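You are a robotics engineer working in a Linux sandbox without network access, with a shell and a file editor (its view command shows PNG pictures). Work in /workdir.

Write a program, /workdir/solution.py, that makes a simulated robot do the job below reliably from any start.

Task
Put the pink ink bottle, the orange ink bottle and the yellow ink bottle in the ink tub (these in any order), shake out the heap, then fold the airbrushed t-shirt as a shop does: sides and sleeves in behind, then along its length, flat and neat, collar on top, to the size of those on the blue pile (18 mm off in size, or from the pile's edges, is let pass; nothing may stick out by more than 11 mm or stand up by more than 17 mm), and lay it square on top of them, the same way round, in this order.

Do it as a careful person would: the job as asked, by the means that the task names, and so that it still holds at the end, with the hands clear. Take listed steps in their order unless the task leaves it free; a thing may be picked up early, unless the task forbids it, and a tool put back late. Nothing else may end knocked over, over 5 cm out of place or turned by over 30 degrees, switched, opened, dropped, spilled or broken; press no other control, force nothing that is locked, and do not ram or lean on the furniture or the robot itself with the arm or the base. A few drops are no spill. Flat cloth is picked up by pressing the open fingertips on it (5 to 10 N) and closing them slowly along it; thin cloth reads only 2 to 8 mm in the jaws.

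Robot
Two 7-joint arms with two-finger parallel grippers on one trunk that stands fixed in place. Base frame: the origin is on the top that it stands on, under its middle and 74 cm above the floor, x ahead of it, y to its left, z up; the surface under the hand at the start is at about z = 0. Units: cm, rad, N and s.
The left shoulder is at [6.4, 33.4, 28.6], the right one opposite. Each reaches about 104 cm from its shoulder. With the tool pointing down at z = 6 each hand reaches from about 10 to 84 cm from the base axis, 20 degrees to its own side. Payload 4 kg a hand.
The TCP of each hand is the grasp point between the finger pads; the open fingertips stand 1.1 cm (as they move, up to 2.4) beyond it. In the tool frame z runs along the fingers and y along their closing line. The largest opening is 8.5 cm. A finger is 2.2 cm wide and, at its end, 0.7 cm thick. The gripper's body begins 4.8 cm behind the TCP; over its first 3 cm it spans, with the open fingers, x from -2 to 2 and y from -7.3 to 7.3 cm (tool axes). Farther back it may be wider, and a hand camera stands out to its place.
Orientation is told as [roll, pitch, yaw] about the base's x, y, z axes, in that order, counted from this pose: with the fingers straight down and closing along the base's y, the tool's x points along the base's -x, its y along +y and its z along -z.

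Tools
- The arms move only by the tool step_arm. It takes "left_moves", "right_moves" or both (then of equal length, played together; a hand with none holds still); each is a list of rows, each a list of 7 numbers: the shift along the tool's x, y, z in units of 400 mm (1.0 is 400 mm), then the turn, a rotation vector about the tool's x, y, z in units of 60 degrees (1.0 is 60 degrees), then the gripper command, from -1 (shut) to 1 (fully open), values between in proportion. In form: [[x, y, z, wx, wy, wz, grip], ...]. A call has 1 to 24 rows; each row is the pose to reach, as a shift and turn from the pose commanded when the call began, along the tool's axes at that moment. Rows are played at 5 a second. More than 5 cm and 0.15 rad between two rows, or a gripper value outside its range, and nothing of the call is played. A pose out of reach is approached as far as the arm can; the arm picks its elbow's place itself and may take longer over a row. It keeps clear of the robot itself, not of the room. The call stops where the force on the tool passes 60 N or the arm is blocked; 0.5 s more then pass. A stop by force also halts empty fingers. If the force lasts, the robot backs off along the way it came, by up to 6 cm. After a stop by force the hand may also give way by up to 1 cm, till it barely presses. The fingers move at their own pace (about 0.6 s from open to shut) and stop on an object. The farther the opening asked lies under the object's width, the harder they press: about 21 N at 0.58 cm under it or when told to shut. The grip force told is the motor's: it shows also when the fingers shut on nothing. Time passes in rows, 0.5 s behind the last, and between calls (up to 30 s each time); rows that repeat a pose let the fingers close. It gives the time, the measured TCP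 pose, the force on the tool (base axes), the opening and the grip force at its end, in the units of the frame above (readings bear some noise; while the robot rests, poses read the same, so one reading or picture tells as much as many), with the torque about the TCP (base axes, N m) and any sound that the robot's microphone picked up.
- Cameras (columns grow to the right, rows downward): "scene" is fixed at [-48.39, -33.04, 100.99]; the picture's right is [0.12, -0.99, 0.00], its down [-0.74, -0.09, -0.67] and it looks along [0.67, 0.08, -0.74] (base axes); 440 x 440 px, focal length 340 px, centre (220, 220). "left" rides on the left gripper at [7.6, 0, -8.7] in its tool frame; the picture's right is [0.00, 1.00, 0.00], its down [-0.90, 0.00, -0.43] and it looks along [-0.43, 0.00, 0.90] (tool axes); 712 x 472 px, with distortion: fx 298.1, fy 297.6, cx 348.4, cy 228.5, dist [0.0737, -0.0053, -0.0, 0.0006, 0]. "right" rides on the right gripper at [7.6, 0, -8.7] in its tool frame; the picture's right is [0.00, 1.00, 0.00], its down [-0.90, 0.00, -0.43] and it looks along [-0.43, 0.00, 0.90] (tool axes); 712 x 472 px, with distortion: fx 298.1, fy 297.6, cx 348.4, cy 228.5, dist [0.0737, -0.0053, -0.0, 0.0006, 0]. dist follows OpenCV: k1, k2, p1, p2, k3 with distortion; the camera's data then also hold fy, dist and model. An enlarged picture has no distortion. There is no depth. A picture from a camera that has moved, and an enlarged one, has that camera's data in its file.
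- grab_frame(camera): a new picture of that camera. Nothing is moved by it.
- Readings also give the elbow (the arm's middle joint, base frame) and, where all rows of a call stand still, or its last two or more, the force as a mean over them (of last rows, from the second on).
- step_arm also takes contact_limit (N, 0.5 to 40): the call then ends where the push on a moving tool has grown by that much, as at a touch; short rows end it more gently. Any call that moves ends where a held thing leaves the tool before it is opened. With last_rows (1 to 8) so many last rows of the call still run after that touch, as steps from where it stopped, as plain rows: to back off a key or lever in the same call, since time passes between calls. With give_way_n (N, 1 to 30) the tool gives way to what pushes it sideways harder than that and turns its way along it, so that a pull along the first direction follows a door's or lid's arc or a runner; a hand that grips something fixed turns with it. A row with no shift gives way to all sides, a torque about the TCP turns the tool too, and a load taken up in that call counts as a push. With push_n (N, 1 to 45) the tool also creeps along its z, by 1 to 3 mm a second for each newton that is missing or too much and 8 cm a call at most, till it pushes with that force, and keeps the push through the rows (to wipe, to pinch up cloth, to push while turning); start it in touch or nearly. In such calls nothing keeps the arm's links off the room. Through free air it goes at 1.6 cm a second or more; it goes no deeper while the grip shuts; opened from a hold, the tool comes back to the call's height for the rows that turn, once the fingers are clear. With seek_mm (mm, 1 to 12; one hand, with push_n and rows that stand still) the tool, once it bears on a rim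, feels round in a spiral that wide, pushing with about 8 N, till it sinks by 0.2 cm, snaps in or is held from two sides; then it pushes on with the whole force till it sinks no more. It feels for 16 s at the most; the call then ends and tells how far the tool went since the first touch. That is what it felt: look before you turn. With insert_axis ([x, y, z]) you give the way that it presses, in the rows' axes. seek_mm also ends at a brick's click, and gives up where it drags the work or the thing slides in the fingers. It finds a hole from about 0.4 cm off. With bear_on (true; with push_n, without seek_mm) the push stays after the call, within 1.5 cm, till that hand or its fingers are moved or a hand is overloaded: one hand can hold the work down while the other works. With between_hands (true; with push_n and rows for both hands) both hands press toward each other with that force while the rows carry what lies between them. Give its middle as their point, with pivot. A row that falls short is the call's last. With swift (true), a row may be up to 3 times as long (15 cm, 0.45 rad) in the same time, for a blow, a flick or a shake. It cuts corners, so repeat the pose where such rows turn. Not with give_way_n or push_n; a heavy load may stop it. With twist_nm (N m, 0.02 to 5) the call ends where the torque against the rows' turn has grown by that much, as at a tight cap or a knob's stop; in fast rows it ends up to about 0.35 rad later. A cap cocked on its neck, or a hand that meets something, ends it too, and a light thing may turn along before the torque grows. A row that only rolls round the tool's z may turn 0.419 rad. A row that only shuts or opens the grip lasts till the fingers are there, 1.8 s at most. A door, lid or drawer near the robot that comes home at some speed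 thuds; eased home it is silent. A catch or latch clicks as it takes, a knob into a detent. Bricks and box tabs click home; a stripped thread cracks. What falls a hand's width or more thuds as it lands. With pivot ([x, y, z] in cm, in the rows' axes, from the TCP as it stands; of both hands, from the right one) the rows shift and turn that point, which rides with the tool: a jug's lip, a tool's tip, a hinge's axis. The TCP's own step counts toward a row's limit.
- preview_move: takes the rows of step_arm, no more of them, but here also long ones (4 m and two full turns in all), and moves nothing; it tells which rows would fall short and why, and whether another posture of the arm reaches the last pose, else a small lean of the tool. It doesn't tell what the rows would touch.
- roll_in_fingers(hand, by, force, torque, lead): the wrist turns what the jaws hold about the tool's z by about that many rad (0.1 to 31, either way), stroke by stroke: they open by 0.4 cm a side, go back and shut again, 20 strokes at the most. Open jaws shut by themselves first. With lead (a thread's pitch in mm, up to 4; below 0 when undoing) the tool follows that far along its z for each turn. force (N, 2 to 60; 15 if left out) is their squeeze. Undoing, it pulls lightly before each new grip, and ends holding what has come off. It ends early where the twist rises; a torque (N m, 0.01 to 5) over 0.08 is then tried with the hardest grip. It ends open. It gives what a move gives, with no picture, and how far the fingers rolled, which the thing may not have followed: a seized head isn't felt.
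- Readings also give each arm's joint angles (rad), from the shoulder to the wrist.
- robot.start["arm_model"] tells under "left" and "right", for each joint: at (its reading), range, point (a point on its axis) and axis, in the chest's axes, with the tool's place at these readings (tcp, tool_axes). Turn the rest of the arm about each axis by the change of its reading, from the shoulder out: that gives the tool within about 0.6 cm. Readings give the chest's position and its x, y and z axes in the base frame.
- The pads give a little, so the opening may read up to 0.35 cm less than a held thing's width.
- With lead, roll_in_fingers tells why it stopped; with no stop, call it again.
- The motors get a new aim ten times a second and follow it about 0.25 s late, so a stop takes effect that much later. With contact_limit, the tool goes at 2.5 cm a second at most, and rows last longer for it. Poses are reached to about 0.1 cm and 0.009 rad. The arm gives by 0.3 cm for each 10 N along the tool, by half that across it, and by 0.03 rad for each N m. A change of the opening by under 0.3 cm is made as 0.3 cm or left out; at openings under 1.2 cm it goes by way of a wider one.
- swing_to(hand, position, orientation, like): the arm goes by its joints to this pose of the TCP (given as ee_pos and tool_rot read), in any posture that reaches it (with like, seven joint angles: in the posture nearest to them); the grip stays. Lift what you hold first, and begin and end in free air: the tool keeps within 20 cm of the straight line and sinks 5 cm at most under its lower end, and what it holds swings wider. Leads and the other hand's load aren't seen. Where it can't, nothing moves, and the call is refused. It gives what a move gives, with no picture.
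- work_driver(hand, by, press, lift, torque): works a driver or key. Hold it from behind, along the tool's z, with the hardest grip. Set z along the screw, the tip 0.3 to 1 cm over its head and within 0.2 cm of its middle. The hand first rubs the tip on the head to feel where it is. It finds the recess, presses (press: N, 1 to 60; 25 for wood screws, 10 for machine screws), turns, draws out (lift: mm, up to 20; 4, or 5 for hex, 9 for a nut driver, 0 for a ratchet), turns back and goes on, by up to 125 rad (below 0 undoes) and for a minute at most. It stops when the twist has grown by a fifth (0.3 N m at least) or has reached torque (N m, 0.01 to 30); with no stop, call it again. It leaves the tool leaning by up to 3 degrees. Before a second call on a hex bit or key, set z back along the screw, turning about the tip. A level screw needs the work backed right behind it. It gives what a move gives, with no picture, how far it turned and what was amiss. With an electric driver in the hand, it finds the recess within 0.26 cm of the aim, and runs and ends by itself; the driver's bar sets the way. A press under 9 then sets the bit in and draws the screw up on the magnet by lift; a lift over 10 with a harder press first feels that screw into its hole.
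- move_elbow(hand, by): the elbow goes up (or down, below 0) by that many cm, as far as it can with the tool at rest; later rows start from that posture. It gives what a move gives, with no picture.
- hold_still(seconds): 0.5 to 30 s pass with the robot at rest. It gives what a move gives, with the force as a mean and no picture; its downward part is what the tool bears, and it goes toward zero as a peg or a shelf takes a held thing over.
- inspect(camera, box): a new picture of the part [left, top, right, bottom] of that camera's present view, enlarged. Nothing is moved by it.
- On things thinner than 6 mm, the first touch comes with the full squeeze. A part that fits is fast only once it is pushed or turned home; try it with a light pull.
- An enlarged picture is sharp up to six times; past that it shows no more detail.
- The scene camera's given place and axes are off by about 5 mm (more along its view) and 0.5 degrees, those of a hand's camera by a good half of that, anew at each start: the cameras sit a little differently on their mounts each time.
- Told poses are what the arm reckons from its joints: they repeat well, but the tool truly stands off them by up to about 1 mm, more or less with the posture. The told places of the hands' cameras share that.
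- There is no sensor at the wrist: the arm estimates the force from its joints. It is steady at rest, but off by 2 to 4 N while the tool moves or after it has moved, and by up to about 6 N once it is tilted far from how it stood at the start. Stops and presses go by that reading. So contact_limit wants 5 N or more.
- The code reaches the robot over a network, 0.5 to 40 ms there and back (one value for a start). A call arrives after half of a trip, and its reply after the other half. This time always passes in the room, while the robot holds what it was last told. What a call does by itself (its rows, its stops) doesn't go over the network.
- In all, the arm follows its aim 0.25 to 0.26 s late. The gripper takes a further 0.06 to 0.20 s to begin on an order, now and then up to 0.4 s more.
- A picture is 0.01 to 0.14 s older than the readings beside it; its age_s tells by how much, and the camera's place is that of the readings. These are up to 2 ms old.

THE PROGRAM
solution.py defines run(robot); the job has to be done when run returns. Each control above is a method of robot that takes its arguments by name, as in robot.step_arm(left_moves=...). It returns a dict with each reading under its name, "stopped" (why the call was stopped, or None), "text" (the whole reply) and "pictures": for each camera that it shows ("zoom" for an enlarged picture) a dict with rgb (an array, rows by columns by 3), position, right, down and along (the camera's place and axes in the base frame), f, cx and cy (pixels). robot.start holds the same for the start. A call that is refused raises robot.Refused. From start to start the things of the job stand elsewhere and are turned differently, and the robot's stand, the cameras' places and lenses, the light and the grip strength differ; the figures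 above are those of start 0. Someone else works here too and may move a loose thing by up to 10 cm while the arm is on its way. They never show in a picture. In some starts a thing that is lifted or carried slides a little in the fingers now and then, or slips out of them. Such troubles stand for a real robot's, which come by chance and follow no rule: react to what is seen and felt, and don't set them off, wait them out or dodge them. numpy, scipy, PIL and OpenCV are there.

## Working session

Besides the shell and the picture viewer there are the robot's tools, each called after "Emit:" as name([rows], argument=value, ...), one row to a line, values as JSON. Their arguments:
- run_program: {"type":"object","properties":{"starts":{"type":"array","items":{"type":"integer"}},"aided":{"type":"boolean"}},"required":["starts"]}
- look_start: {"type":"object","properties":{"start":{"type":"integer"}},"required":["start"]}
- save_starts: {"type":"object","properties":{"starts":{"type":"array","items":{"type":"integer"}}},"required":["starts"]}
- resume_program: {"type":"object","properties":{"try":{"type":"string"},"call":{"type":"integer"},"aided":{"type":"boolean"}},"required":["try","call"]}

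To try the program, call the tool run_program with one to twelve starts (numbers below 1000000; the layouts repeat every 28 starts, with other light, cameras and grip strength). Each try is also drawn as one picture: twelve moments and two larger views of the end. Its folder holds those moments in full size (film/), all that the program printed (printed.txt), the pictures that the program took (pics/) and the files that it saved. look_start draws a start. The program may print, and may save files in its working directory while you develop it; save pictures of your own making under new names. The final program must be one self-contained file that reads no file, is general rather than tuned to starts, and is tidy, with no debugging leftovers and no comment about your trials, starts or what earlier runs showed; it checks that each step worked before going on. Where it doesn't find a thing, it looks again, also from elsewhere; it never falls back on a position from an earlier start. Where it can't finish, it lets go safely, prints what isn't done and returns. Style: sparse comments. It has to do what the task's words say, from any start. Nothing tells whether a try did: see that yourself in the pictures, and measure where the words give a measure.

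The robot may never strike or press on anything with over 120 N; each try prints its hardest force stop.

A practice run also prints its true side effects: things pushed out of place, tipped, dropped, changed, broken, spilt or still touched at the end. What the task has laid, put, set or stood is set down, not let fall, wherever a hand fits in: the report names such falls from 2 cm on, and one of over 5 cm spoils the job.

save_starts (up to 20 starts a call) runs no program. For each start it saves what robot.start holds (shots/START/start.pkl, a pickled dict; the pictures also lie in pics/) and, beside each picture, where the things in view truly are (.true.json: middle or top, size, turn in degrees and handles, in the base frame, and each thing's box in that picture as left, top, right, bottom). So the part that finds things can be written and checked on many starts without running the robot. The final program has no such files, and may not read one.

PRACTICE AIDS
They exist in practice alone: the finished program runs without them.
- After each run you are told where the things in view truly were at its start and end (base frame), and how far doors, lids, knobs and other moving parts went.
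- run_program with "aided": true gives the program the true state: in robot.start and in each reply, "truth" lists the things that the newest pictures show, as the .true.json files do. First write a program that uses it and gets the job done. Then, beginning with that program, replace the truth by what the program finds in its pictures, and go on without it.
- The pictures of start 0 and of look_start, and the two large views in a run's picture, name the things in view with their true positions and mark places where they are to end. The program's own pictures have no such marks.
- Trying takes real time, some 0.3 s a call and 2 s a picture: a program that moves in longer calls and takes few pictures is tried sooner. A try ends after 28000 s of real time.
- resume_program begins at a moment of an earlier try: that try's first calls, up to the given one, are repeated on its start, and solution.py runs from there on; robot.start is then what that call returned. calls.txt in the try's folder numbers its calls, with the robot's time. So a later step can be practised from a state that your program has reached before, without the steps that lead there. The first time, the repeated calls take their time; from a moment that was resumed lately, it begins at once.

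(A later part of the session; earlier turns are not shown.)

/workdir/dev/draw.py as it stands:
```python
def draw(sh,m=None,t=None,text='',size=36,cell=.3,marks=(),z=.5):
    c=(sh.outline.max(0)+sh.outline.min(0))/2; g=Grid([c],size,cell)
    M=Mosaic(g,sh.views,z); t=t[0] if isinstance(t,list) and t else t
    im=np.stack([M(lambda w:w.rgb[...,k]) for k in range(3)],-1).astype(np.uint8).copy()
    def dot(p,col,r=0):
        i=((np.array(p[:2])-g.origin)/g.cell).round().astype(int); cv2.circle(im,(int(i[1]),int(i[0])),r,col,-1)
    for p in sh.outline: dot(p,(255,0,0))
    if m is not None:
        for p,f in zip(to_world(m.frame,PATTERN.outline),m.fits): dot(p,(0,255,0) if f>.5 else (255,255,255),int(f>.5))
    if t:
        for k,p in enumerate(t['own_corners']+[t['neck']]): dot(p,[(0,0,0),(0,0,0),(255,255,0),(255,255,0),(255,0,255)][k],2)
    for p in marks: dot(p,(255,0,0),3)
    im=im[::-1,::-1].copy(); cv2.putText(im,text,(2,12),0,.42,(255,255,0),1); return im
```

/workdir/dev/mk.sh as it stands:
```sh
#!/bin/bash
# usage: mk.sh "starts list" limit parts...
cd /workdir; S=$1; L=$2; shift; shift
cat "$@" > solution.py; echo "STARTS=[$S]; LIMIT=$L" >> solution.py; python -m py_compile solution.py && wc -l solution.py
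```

```bash
cd /workdir; ls; ls dev src runs | head -150; wc -l src/*.py; cat dev/b.sh; cat dev/h0.py
```

```text
__pycache__
dev
pics
rooms
runs
shots
solution.py
src
start0
dev:
b.sh
base0.py
col.py
draw.py
e1.py
e10.py
e11.py
e12.py
e13.py
e14.py
e15.py
e16.py
e2.py
e3.py
e4.py
e5.py
e6.py
e7.py
e8.py
e9.py
ed.py
fake.py
folds.py
h0.py
h0_old.py
k0.py
kin0.py
lib.py
load.txt
looks.py
m.py
maps.png
maps.py
mast.py
mk.sh
off.py
rep.py
sheet.py
sheet0.png
sheet1.png
sheet2.png
show.py
stereo.py
sub.py
t.png
t2.png
t_a.py
t_all.py
t_b0.py
t_b1.py
t_bench.py
t_cal.py
t_cal2.py
t_cl.py
t_e8.py
t_e8b.py
t_feas.py
t_fold.py
t_follow.py
t_ik.py
t_map.py
t_open.py
t_or.py
t_pipe.py
t_plan.py
t_q.py
t_sh.py
t_th0.py
t_th1.py
t_th2.py
t_wp.py
t_z.py
t_z2.py
tab.py
tile.py
tr.py
u.py
xlog.py

runs:
003_start0
004_start0
004_start1
004_start10
004_start13
004_start14
004_start17
004_start2
004_start20
004_start3
004_start5
004_start7
004_start9
005_start0
005_start1
005_start13
005_start14
005_start17
005_start2
005_start20
005_start24
005_start3
005_start4
005_start5
005_start8
006_start1
006_start5
006_start8
007_start0
007_start1
007_start13
007_start14
007_start17
007_start2
007_start20
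007_start24
007_start3
007_start4
007_start5
007_start8
008_start0
008_start1
008_start13
008_start14
008_start17
008_start2
008_start20
008_start24
008_start3
008_start4
008_start5
008_start8
009_start10
009_start11
009_start12
009_start15
009_start16
009_start18
009_start19
009_start21
009_start22
009_start6
009_start7
009_start9
010_start6
011_start12
012_start24
013_start24
   343 src/p1_geom.py
   233 src/p2_vision.py
   333 src/p3_rig.py
   325 src/p4_things.py
   157 src/p5_shirt.py
   391 src/p6_plan.py
   344 src/p7_cloth.py
   581 src/p8_fold.py
    24 src/p9_run.py
  2731 total
#!/bin/bash
cd /workdir; dev/mk.sh "$1" $2 src/p[1-9]*.py dev/xlog.py dev/draw.py dev/h0.py ${3:-dev/e5.py}
import os, re
TUB_SPOTS = np.array([[-3.4, -2.4], [3.4, -2.4], [0., 2.6]])
V = {}
class TimeUp(BaseException): pass
K = int(re.search(r'start(\d+)', os.getcwd()).group(1)); NP = [0]; CUR = {}
def shirt_truth(rig):
    t = truth(rig, 'airbrushed t-shirt'); return t[0] if t else None
def save(name, im): NP[0] += 1; cv2.imwrite(f'x{NP[0]:02d}_{name}.png', im[..., ::-1])
def view_data(views):
    return [dict(rgb=v.rgb, position=v.position, right=v.axes[0], down=v.axes[1], along=v.axes[2], f=v.focal[0], fy=v.focal[1], cx=v.centre[0], cy=v.centre[1], dist=v.dist, hand=v.hand, hiders=v.hiders, colour=v.bench_colour) for v in views]
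def flat(views, frame, name, text, z, size=(30, 18), cell=.1, boxes=(), extra=None):
    local = product(np.arange(size[0], -size[0], -cell), np.arange(size[1], -size[1], -cell)).reshape(int(round(2 * size[0] / cell)), -1, 2)
    class G: xy = to_world(frame, local)
    M = Mosaic(G, views, z); im = np.stack([M(lambda w: w.rgb[..., k]) for k in range(3)], -1).astype(np.uint8).copy()
    for pts, col in boxes:
        for p in (size - to_local(frame, np.array(pts))) / cell: cv2.circle(im, (int(p[1]), int(p[0])), 2, col, -1)
    cv2.putText(im, f'{K} {name} {text}', (2, 14), 0, .45, (255, 255, 0), 1); save(name, im)
    dump(f'v{NP[0]:02d}', dict(frame=frame, views=view_data(views), extra=extra))
def zoom(f, xy, z, name, half=70):
    v = f.rig.view('scene'); uv = v.pixel(at_height(xy, z)); b = np.clip([uv[0] - half, uv[1] - half, uv[0] + half, uv[1] + half], 0, 439).astype(int).tolist()
    if b[2] - b[0] > 30 and b[3] - b[1] > 30: save(name, f.rig.call('inspect', camera='scene', box=b)['pictures']['zoom']['rgb'])
def note(*a):
    if a[0] == 'tick':
        if time.time() - T0 > LIMIT: raise TimeUp()
    elif a[0] == 'room':
        save_room(a[1].room); say('## ROOM', NCALL[0], f'R={time.time()-T0:.0f}')
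    elif a[0] == 'bottle':
        b = a[1].room.things[a[2]]; say('## BOTTLE', NCALL[0], a[2], b.frame, b.height, np.array(a[3]), [(t['centre'], t['yaw'], t['tilt']) for t in truth(a[1], a[2] + ' ink bottle')])
    elif a[0] in ('tub', 'tub held'):
        say('##', a[0], NCALL[0], *a[2:], [(t['top'], t['yaw']) for t in truth(a[1], 'ink tub inside')])
    elif a[0] == 'hang':
        if V.get('hang_pics'):
            s = a[1].rig.aim; zoom(a[1], middle(s), max(s['left'][2], s['right'][2]) / 2, 'hang', 75)
    elif a[0] == 'pinched':
        if V.get('hang_pics'): hand_pics(a[1], 'pinched')
    elif a[0] == 'measured':
        f, b = a[1:3]; t = shirt_truth(f.rig) or {}
        say('## MEASURED', NCALL[0], *a[3:], 'true', t.get('size'), t.get('top_z'))
        flat([v for v in f.shirt.views if v.hand], b.frame, 'folded', f"{b.size.round(1)} top {t.get('top_z')}", f.shirt.z, (30, 18) if b.size[0] > 35 else (18, 18), boxes=[(b.corners(), (255, 0, 0))])
    elif a[0] == 'pile':
        f, pile, match, views = a[1:]; t = shirt_truth(f.rig) or {}; tp = truth(f.rig, 'folded t-shirt')
        say('## PILE', NCALL[0], pile.frame, pile.size, round(match, 2), [(x['centre'], x['yaw'], x.get('size')) for x in tp])
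        on = t and pile.distance(np.array(t['centre'])) < 0
        if on: say('## PLACED top', t.get('top_z'), 'size', t.get('size'), 'corners', to_local(pile.frame, t['corners']).ravel(), 'own', to_local(pile.frame, t['own_corners'] + [t['neck']]).ravel(), [c[2] for c in t['own_corners'] + [t['neck']]])
        flat(views, pile.frame, 'pile', f"top {t.get('top_z') if on else ''}", pile.height - 1.6, (18, 18), boxes=[(pile.corners(), (255, 0, 0))] + ([(t['corners'], (255, 255, 0))] if on else []), extra=dict(shirt=t, pile=tp))
    else:
        say('##', f'R={time.time()-T0:.0f}', f'call {NCALL[0]}', *a)
_look = Handler.look
def _look2(self, near, z=.5):
    _look(self, near, z); t = shirt_truth(self.rig); m = self.match
    say('## LOOK', NP[0] + 1, f'call {NCALL[0]} R={time.time()-T0:.0f} area {self.shirt.area:.0f} score {m.score:.0f} print {m.print_seen:.0f} frame', m.frame, {k: t.get(k) for k in ('own_corners', 'neck', 'lies_open', 'top_z', 'size')} if t else None)
    save('look', draw(self.shirt, m, t if t and 'own_corners' in t else None, f'{K}.{NP[0]+1} {self.shirt.area:.0f} s{m.score:.0f} p{m.print_seen:.0f} R{time.time()-T0:.0f}'))
    dump(f'x{NP[0]:02d}', dict(outline=self.shirt.outline, printed=self.shirt.printed, frame=m.frame, truth=t, call=NCALL[0]))
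Handler.look = _look2
_print = print
def print(*a): say('## PRINT', f'call {NCALL[0]}', *a); _print(*(str(x)[:90] for x in a))
def save_room(room, name='room'):
    dump(name, {k: dict(v.__dict__) for k, v in dict(room.things, bench=room.bench).items()})
def resumed(robot, near=None, z=.5, path=None, quick=False):
    rig = Rig(robot); d = pickle.load(open(path or f'/workdir/rooms/{K % 28}.pkl', 'rb')); T = {}
    for k, v in d.items():
        o = (Block if 'frame' in v else Lump).__new__(Block if 'frame' in v else Lump); o.__dict__.update(v); T[k] = o
    b = T.pop('bench'); rig.room = room = Room(b, [np.sign(to_local(b.frame, T['heap'].xy)[1])]); room.things.update(T)
    if not path:
        for i, k in zip(INKS, TUB_SPOTS): room.things[i] = standing(to_world(room.things['tub'].frame, k))
    see = Folder.see_pile
    if quick: Folder.see_pile = lambda s, *a: s.room.things['pile']
    f = Folder(rig); Folder.see_pile = see
    if near is not None: f.look(near, z)
    return f
def guarded(body):
    def run(robot):
        try: body(robot)
        except TimeUp: say('## TIME UP'); _print('time up')
        except Exception as e: say(traceback.format_exc()); _print('error', repr(e)[:150])
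    return run
def stereo(f, frame, z, name, size=(16, 16)):
    rig = f.rig; best = None
    for hand in HANDS:
        az = azimuth(hand, frame[:2]); out, roll, up = product(np.arange(0, .9, .1), np.arange(-1.2, 1.3, .3), [24, 28, 32]).T
        s = state(np.zeros((len(out), 2)), 0., az + roll, out[:, None] * heading(az)); axes = tool_axes(s)
        look = axes @ unit(CAMERA_AXES[2] - .3 * CAMERA_AXES[1]); s[:, :3] = at_height(frame[:2], z) - up[:, None] * look - axes @ CAMERA_AT
        side = np.pad(4.5 * axes[:, :, 1], ((0, 0), (0, 4))); m = np.min([rig.room.margin(hand, s + k * side) for k in (-1, 1)], 0)
        sc = np.minimum(m, 3) - 6 * (1 + look[:, 2]) - .1 * up - 9 * (s[:, 2] < z + 8) - .01 * rig.effort(hand, s); i = sc.argmax()
        if best is None or sc[i] > best[0]: best = sc[i], hand, s[i], side[i]
    _, hand, s, side = best; rig.travel(hand, s - side, sight=at_height(to_world(frame, 10 * product([-1, 0, 1], [-1, 0, 1])), z + 8)); views = []
    for k in (-1, 0, 1):
        if k > -1: rig.play(rig.script(hand).to({hand: s + k * side}).wait(1))
        views.append(rig.view(hand))
    t = shirt_truth(rig) or {}; flat([views[1], views[0], views[2]], frame, name, f"top {t.get('top_z')}", z, size)
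def placed(f, pile):
    rig = f.rig; stereo(f, pile.frame, 6., 'end'); t = shirt_truth(rig) or {}
    say('## PLACED', NCALL[0], 'top', t.get('top_z'), 'corners', to_local(pile.frame, t['corners']).ravel(), 'own', to_local(pile.frame, t['own_corners'] + [t['neck']]).ravel(), [c[2] for c in t['own_corners'] + [t['neck']]], t['centre'][2], [(x['centre'], x['yaw']) for x in truth(rig, 'folded t-shirt')], pile.frame, pile.size)
    zoom(f, pile.xy, 5., 'side', 55)
def hand_pics(f, name):
    ims = [f.rig.view(h).rgb[130:400, 200:500] for h in HANDS]; save(name, np.hstack(ims))
def quick(robot, pile):
    Folder.plan_ahead = lambda s: None
    f = resumed(robot, quick=True); f.room.things['pile'] = f.reach.kept_free = f.work = f.home = pile; return f
```

```bash
cd /workdir; cat src/p4*.py
```

```text
# ---------------------------------------------------------------- the things on the bench

TUB_SIZE, TUB_HEIGHT = np.array([15., 13.]), 4.5
PILE_SIZE, PILE_HEIGHT = np.array([23., 21.]), 4.1  # the size only starts the search
BOTTLE_RADIUS, BOTTLE_HEIGHT = 1.8, 9.9


def standing(xy):
    return Block([*xy, 0], [0, 0], BOTTLE_HEIGHT + .4, BOTTLE_RADIUS)


def find_tub(room, views, near):
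    grid = Grid(near, 16, .3)
    evidence = np.minimum(*(Mosaic(grid, views, z)(lambda view: 1. * view.grey() - view.bench()) for z in (.3, TUB_HEIGHT)))
    evidence[room.bench.distance(grid.xy) > 0] = 0
    tub, match = fit_rectangle(grid, evidence, TUB_SIZE, TUB_HEIGHT)
    return tub if match > .4 else None


def find_pile(views, near, height=PILE_HEIGHT):
    """The top shirt of the pile, its frame pointing from the print to the collar, and how clearly it was seen."""
    grid = Grid(near, 24, .25)
    mosaic = Mosaic(grid, views, height - 1.4)
    cloth = mosaic(lambda view: np.maximum(view.shirt(), ~view.bench() & (view.light < 4.2)))
    pile, match = fit_rectangle(grid, (2 * cloth - 1) * mosaic.seen, PILE_SIZE, height + .2, True)
    printed = (mosaic(View.inked) > .5) & (pile.distance(grid.xy) < 0)
    if grid.area(printed) < 25:
        return pile, 0.
    quarters = np.round(wrap(angle(pile.xy - grid.xy[printed].mean(0)) - pile.frame[2]) / (np.pi / 2))
    pile.frame[2] += quarters * np.pi / 2
    pile.size = pile.size[::-1] if quarters % 2 else pile.size
    return pile, match


def find_things(room, views):
    """Enters the pile, the heap, the tub and the rags in the room; returns what was not found."""
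    grid = Grid(room.bench.corners(), 2, .5)
    mosaic, on_bench = Mosaic(grid, views, 2.), room.bench.distance(grid.xy) < 1
    blue = grid.opened((mosaic(View.shirt_blue) > .7) & on_bench, 1.)
    inked = (mosaic(View.inked) > .5) & on_bench
    shirts = []
    for part in grid.parts(grid.opened(blue | inked, 2.5), 70):
        if grid.area(part & blue) > 100:
            shirts.append(part)
        else:
            whole = ndimage.binary_dilation(part, iterations=12, mask=inked)
            room.things[f'rag {len(room.things)}'] = Lump(grid.outline(whole), 5.5)
    piles = [find_pile(views, grid.xy[part].mean(0)) for part in shirts]
    if piles and max(match for _, match in piles) > .4:
        room.things['pile'] = max(piles, key=lambda found: found[1])[0]
        heaps = [part for part in shirts if room.things['pile'].distance(grid.xy[part].mean(0)) > 0]
        if heaps:
            room.things['heap'] = Lump(grid.outline(heaps[0]), 9.)
    grey = np.minimum(mosaic(View.grey), 1 - 4 * mosaic(View.bench)) > .5
    for part in grid.parts(grid.opened(grey & (room.bench.distance(grid.xy) < -3), 2.), 50):
        tub = find_tub(room, views, grid.xy[part].mean(0))
        if tub:
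            room.things['tub'] = tub
            break
    spot_bottles(room, views, INKS)
    return [name for name in ('pile', 'heap', 'tub', *INKS) if name not in room.things]


def ink_spot(room, view, ink):
    """The pixel in the middle of a bottle's coloured body, or None."""
    _, _, stats, pixels = cv2.connectedComponentsWithStats(view.inked(ink).astype(np.uint8))
    coloured = [thing for name, thing in room.things.items() if name.startswith(('pile', 'heap', 'rag'))]
    for i in 1 + np.argsort(-stats[1:, 4])[:8]:
        point, low = at_height(view.ground(pixels[i], 5.), 5.), view.ground(pixels[i], 3.)
        area = stats[i, 4] * (norm(point - view.position) / view.focal[0]) ** 2
        around = point + np.array([[1.5, 0, 0], [-1.5, 0, 0], [0, 1.5, 0], [0, -1.5, 0]])
        if (2.5 < area < 28 and view.sees(around).all() and room.bench.distance(point) < 0
                and all(thing.distance(low) > 1.5 for thing in coloured)):
            return pixels[i]
    return None


def spot_bottles(room, views, inks):
    """Enters each bottle, as standing, where its best view shows it; returns the inks that were seen."""
    seen = []
    for ink in inks:
        places, quality = [], []
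        for view in views:
            pixel = ink_spot(room, view, ink)
            if pixel is not None:
                xy = view.ground(pixel, 5.)
                places.append(xy + .5 * unit(xy - view.position[:2]))
                quality.append(view.ray(pixel)[2] ** 4 * 20 / view.position[2])
        if places:
            votes = (norm(np.array(places)[:, None] - places) < 4).sum(1)
            room.things[ink] = standing(places[np.argmax(votes + quality)])
            seen.append(ink)
    return seen


def look_round(rig):
    """Maps the bench and everything on it."""
    views = [rig.view(camera, rig.robot.start['pictures'][camera]) for camera in ('scene', *HANDS)]
    rig.room = Room(*find_bench(views))
    rig.unwind()
    views += [rig.view(hand) for hand in HANDS]
    for thorough in (.55, .9, 1.3):
        rig.survey(views, thorough)
        rig.room, rig.posts = Room(*find_bench(views)), {}
        missing = find_things(rig.room, views)
        if not missing:
            return
    raise Failed('not found: ' + ', '.join(missing))


# ---------------------------------------------------------------- the bottles

BOTTLE_LEANS = np.arange(-7, 9) * np.pi / 20
BOTTLE_HOLD, HOVER = 7., 13.


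def stands(bottle):
    return bottle.height > BOTTLE_HEIGHT


def outside_tub(room):
    return [ink for ink in INKS if ink not in room.things or room.things['tub'].distance(room.things[ink].xy) > -1]


def tub_spots(room):
    """The places in the tub for the remaining bottles that leave most room between all of them."""
    spots = to_world(room.things['tub'].frame, product(np.linspace(-3.6, 3.6, 5), [-2.6, 0., 2.6]))
    remaining, gaps = outside_tub(room), norm(spots[:, None] - spots) - BOTTLE_RADIUS
    np.fill_diagonal(gaps, np.min([room.things[ink].distance(spots) for ink in INKS if ink not in remaining] + [gaps.max(1)], 0))
    return spots[max(map(list, itertools.combinations(range(len(spots)), len(remaining))), key=lambda i: gaps[i][:, i].min())]


def bench_spots(room, near):
    spots = near + product(np.arange(-32, 33, 8), np.arange(-32, 33, 8))
    return spots[np.argsort(.05 * norm(spots - near) - np.minimum(room.free(spots), 11))[:10]]


def best_holds(room, hand, options, ignore, give=0.):
    """For each lean, the score and the state of the best of its options; by the give they may come nearer to low things."""
    low = [name for name, thing in room.things.items() if thing.height < 6]
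    margin = np.min([room.margin(hand, options, ignore=ignore) + give, room.margin(hand, options, ignore=[*ignore, *low]),
                     room.margin(hand, changed(options, (0, 0, HOVER)))], 0)
    score = np.minimum(margin, 4) + 4 * np.minimum(margin - 1, 0) - .3 * np.abs(options[..., 3] - azimuth(hand, options))
    return score.max(1), options[np.arange(len(options)), score.argmax(1)]


def upright_holds(room, hand, spots, opening, ignore=()):
    """The best holds on a bottle that stands on one of these spots."""
    xy = np.repeat(spots, 35, 0)
    yaw = azimuth(hand, xy) + np.tile(np.linspace(-2.6, 2.6, 35), len(spots))
    return best_holds(room, hand, state(xy, BOTTLE_HOLD, yaw, BOTTLE_LEANS[:, None, None] * heading(yaw), opening), ignore)


def lying_holds(room, hand, ink):
    """The best holds on a lying bottle: it is taken aslant, so that the lean the other way stands it up."""
    bottle, opening = room.things[ink], 5.4
    along, slant, roll = heading(bottle.frame[2]), np.pi / 2 - np.abs(BOTTLE_LEANS), np.linspace(-.34, .34, 5)
    square = state(bottle.xy, 0., bottle.frame[2] + np.pi * (BOTTLE_LEANS < 0), -slant[:, None] * along)
    axes = rot(roll * along[0], roll * along[1], 0) @ tool_axes(square)[:, None]
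    lowest = np.max([np.abs(axes[..., 2, :]) @ [1.1, gap / 2 + .7, tip_length(gap)] for gap in (2 * BOTTLE_RADIUS, opening)], 0)
    back = (lowest + .15 - BOTTLE_RADIUS) / np.maximum(-axes[..., 2, 2], .3)
    position = at_height(bottle.xy, BOTTLE_RADIUS) - back[..., None] * axes[..., 2]
    score, holds = best_holds(room, hand, state_of(position, axes, azimuth(hand, bottle.xy), opening), (ink,), 3.5)
    return score - 99 * (slant > 1.15), holds


def plan_bottle(room):
    """The bottle to move next, the hand, its lean, its hold, and the spot on the bench if it has to be stood up first."""
    options = []
    for hand, ink in itertools.product(HANDS, outside_tub(room)):
        bottle = room.things[ink]
        ease, takes = upright_holds(room, hand, [bottle.xy], 6., (ink,)) if stands(bottle) else lying_holds(room, hand, ink)
        put_ease, puts = upright_holds(room, hand, tub_spots(room) if stands(bottle) else bench_spots(room, bottle.xy), 5.)
        score = ease + put_ease - 2 * np.abs(BOTTLE_LEANS)
        lean = score.argmax()
        options.append((score[lean], ink, hand, lean, takes[lean], None if stands(bottle) else puts[lean]))
    score, *plan = max(options, key=lambda option: option[0])
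    note('bottle plan', score, *plan)
    if score < -15:
        raise Failed('no hand can move the bottles')
    return plan


def lying(ink, views, body):
    """The lying bottle whose coloured body is about there; its frame points to the cap."""
    options = product(np.arange(-1, 1.1, .25), np.arange(-1, 1.1, .25), np.arange(60) * np.pi / 30)
    frames = shifted(options + [*body, 0], [-.8, 0])

    def share(layer_of, along, across):
        points = at_height(to_world(frames[:, None], product(along, across)), BOTTLE_RADIUS)
        return sum(view.sample(layer_of(view), points).mean(1) for view in views)

    score = (share(lambda view: view.inked(ink), [-4.5, -.2, .6, 1.4], [-1.2, 0, 1.2])
             - share(View.bench, np.arange(-4.6, 4.7, 1.15), [-1.1, 0, 1.1])
             + share(View.bench, np.arange(-4, 4.1), [-2.4, 2.4]) + .5 * share(View.bench, [-5.7, 5.7], [-1, 0, 1]))
    weight = np.exp(25 * (score - score.max()))
    return Block([*weight @ frames[:, :2] / weight.sum(), angle(weight @ heading(frames[:, 2]))], [BOTTLE_HEIGHT - 2, 1.6],
                 2 * BOTTLE_RADIUS, 1.)


def find_bottle(rig, ink, near):
    """Looks for a bottle from two sides, which tells whether it stands or lies."""
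    room, sightings, views = rig.room, [], []
    for reach in (10, 10, 22, 40, 40, 70):
        points = at_height(near + reach * product([-1, 0, 1], [-1, 0, 1]), 3.)
        view = rig.look(points[room.bench.distance(points) < 3], avoid=views, apart=.5)
        views.append(view)
        pixel = ink_spot(room, view, ink)
        if pixel is not None:
            sightings.append((view, pixel))
            near = view.ground(pixel, 4.)
        if len(sightings) == 2:
            break
    else:
        raise Failed(f'the {ink} bottle is not in sight')
    views = [view for view, _ in sightings]
    spread = [norm(np.subtract(*(view.ground(pixel, z) for view, pixel in sightings))) for z in (2., 5.4)]
    if spread[1] < spread[0]:
        spot_bottles(room, views, [ink])
    else:
        room.things[ink] = lying(ink, views, np.mean([view.ground(pixel, 2.) for view, pixel in sightings], 0))
    note('bottle', rig, ink, spread)


def find_tub_again(rig):
    """Looks at the tub with an empty hand, and updates it and the bottles in it; returns the inks that were seen."""
    room, views = rig.room, []
    old, hands = room.things['tub'], [hand for hand in HANDS if rig.aim[hand][6] > 3]
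    for reach in (11, 20, 30):
        around = at_height(old.xy + reach * product([-1, 0, 1], [-1, 0, 1]), 2.)
        views.append(rig.look(around, hands, views, .4))
        tub = find_tub(room, views, old.xy)
        if tub and (len(views) > 1 or norm(tub.xy - old.xy) < 2):
            break
    if not tub:
        raise Failed('the tub is not in sight')
    inside = [ink for ink in INKS if ink not in outside_tub(room) and stands(room.things[ink])]
    turned = [*tub.xy, old.frame[2] + wrap(4 * (tub.frame[2] - old.frame[2])) / 4]
    room.things.update({ink: standing(to_world(turned, to_local(old.frame, room.things[ink].xy))) for ink in inside}, tub=tub)
    note('tub', rig, old.frame, tub.frame)
    return spot_bottles(room, views, inside)


def take_bottle(rig, ink, hand, take):
    """Picks a bottle up; False if things are not where they were."""
    room = rig.room
    rig.travel(hand, changed(take, (0, 0, HOVER), opening=OPEN), floor=18.)
    before = {name: room.things[name] for name in INKS}
    if stands(before[ink]):
        seen = spot_bottles(room, [rig.view(hand)], [name for name in INKS if stands(before[name])])
        if ink not in seen:
            find_bottle(rig, ink, before[ink].xy)
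        if ink not in seen or any(norm(room.things[name].xy - before[name].xy) > 2 for name in seen):
            return False
        take = changed(take, room.things[ink].xy - take[:2])
    rig.settle(hand)
    ready = changed(take, (0, 0, 5.) if stands(before[ink]) else -4 * tool_axes(take)[:, 2] + [0, 0, 1.])
    rig.play(rig.script(hand).to({hand: ready}, 3.))
    rig.play(rig.script(hand).to({hand: take}, .5), contact_limit=12)
    if rig.aim[hand][2] < take[2] + .6:
        rig.play(rig.script(hand).by(opening=0.).wait(3))
    if abs(rig.width(hand) - 2 * BOTTLE_RADIUS) > .6:
        raise Failed(f'the {ink} bottle was missed')
    del room.things[ink]
    rig.play(rig.script(hand).to({hand: changed(ready, opening=0.)}, 2.).by(z=BOTTLE_HOLD + HOVER, step=3.))
    return True


def set_bottle(rig, ink, hand, put):
    """Lowers the held bottle till it stands, and lets go; False if it meets something on the way down."""
    rig.settle(hand)
    rig.play(rig.script(hand).to({hand: changed(put, (0, 0, 10.5), opening=0.)}))
    if rig.play(rig.script(hand).by(z=BOTTLE_HOLD + 3.2, step=.5), contact_limit=8):
        rig.play(rig.script(hand).by(z=BOTTLE_HOLD + HOVER))
        return False
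    rig.play(rig.script(hand).by(z=4.4, step=.4), contact_limit=6)
    rig.play(rig.script(hand).by(opening=5.).wait(2).by((0, 0, HOVER)).by(opening=OPEN).wait(2))
    rig.room.things[ink] = standing(put[:2])
    if not spot_bottles(rig.room, [rig.view(hand)], [ink]) or norm(rig.room.things[ink].xy - put[:2]) > 2.2:
        find_bottle(rig, ink, put[:2])
    return True


def carry_bottle(rig, ink, hand, lean, put):
    """Stands the held bottle on the bench at that state or, without one, in the tub."""
    room = rig.room
    for tries in range(4):
        goal = upright_holds(room, hand, tub_spots(room), 5.)[1][lean] if put is None else put
        rig.travel(hand, changed(goal, (0, 0, HOVER), opening=0.), floor=BOTTLE_HOLD + HOVER)
        if put is None and not tries:
            view = rig.view(hand)
            view.hiders = np.vstack([view.hiders, [[*changed(rig.aim[hand], (0, 0, z))[:3], 2.3] for z in (-6, -4, -2, 0, 2)]])
            tub = find_tub(room, [view], room.things['tub'].xy)
            note('tub held', rig, room.things['tub'].frame, tub and tub.frame)
            if not tub or norm(tub.xy - room.things['tub'].xy) > 1.5:
                find_tub_again(rig)
                continue
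        if set_bottle(rig, ink, hand, goal):
            return
        find_tub_again(rig)
    raise Failed(f'the {ink} bottle could not be set down')


def tidy_bottles(rig):
    room = rig.room
    for _ in range(16):
        if not outside_tub(room):
            seen = find_tub_again(rig)
            for ink in INKS:
                if ink not in seen or ink in outside_tub(room):
                    find_bottle(rig, ink, room.things['tub'].xy)
            if not outside_tub(room):
                return
        ink, hand, lean, take, put = plan_bottle(room)
        try:
            if take_bottle(rig, ink, hand, take):
                carry_bottle(rig, ink, hand, lean, put)
        except Failed as trouble:
            print('Looking for the bottle again:', trouble)
            near = room.things[ink].xy if ink in room.things else rig.aim[hand][:2].copy()
            rig.let_go(hand, BOTTLE_HOLD)
            room.things[ink] = standing(near)
            find_bottle(rig, ink, near)
    raise Failed('the bottles are not all in the tub')
```

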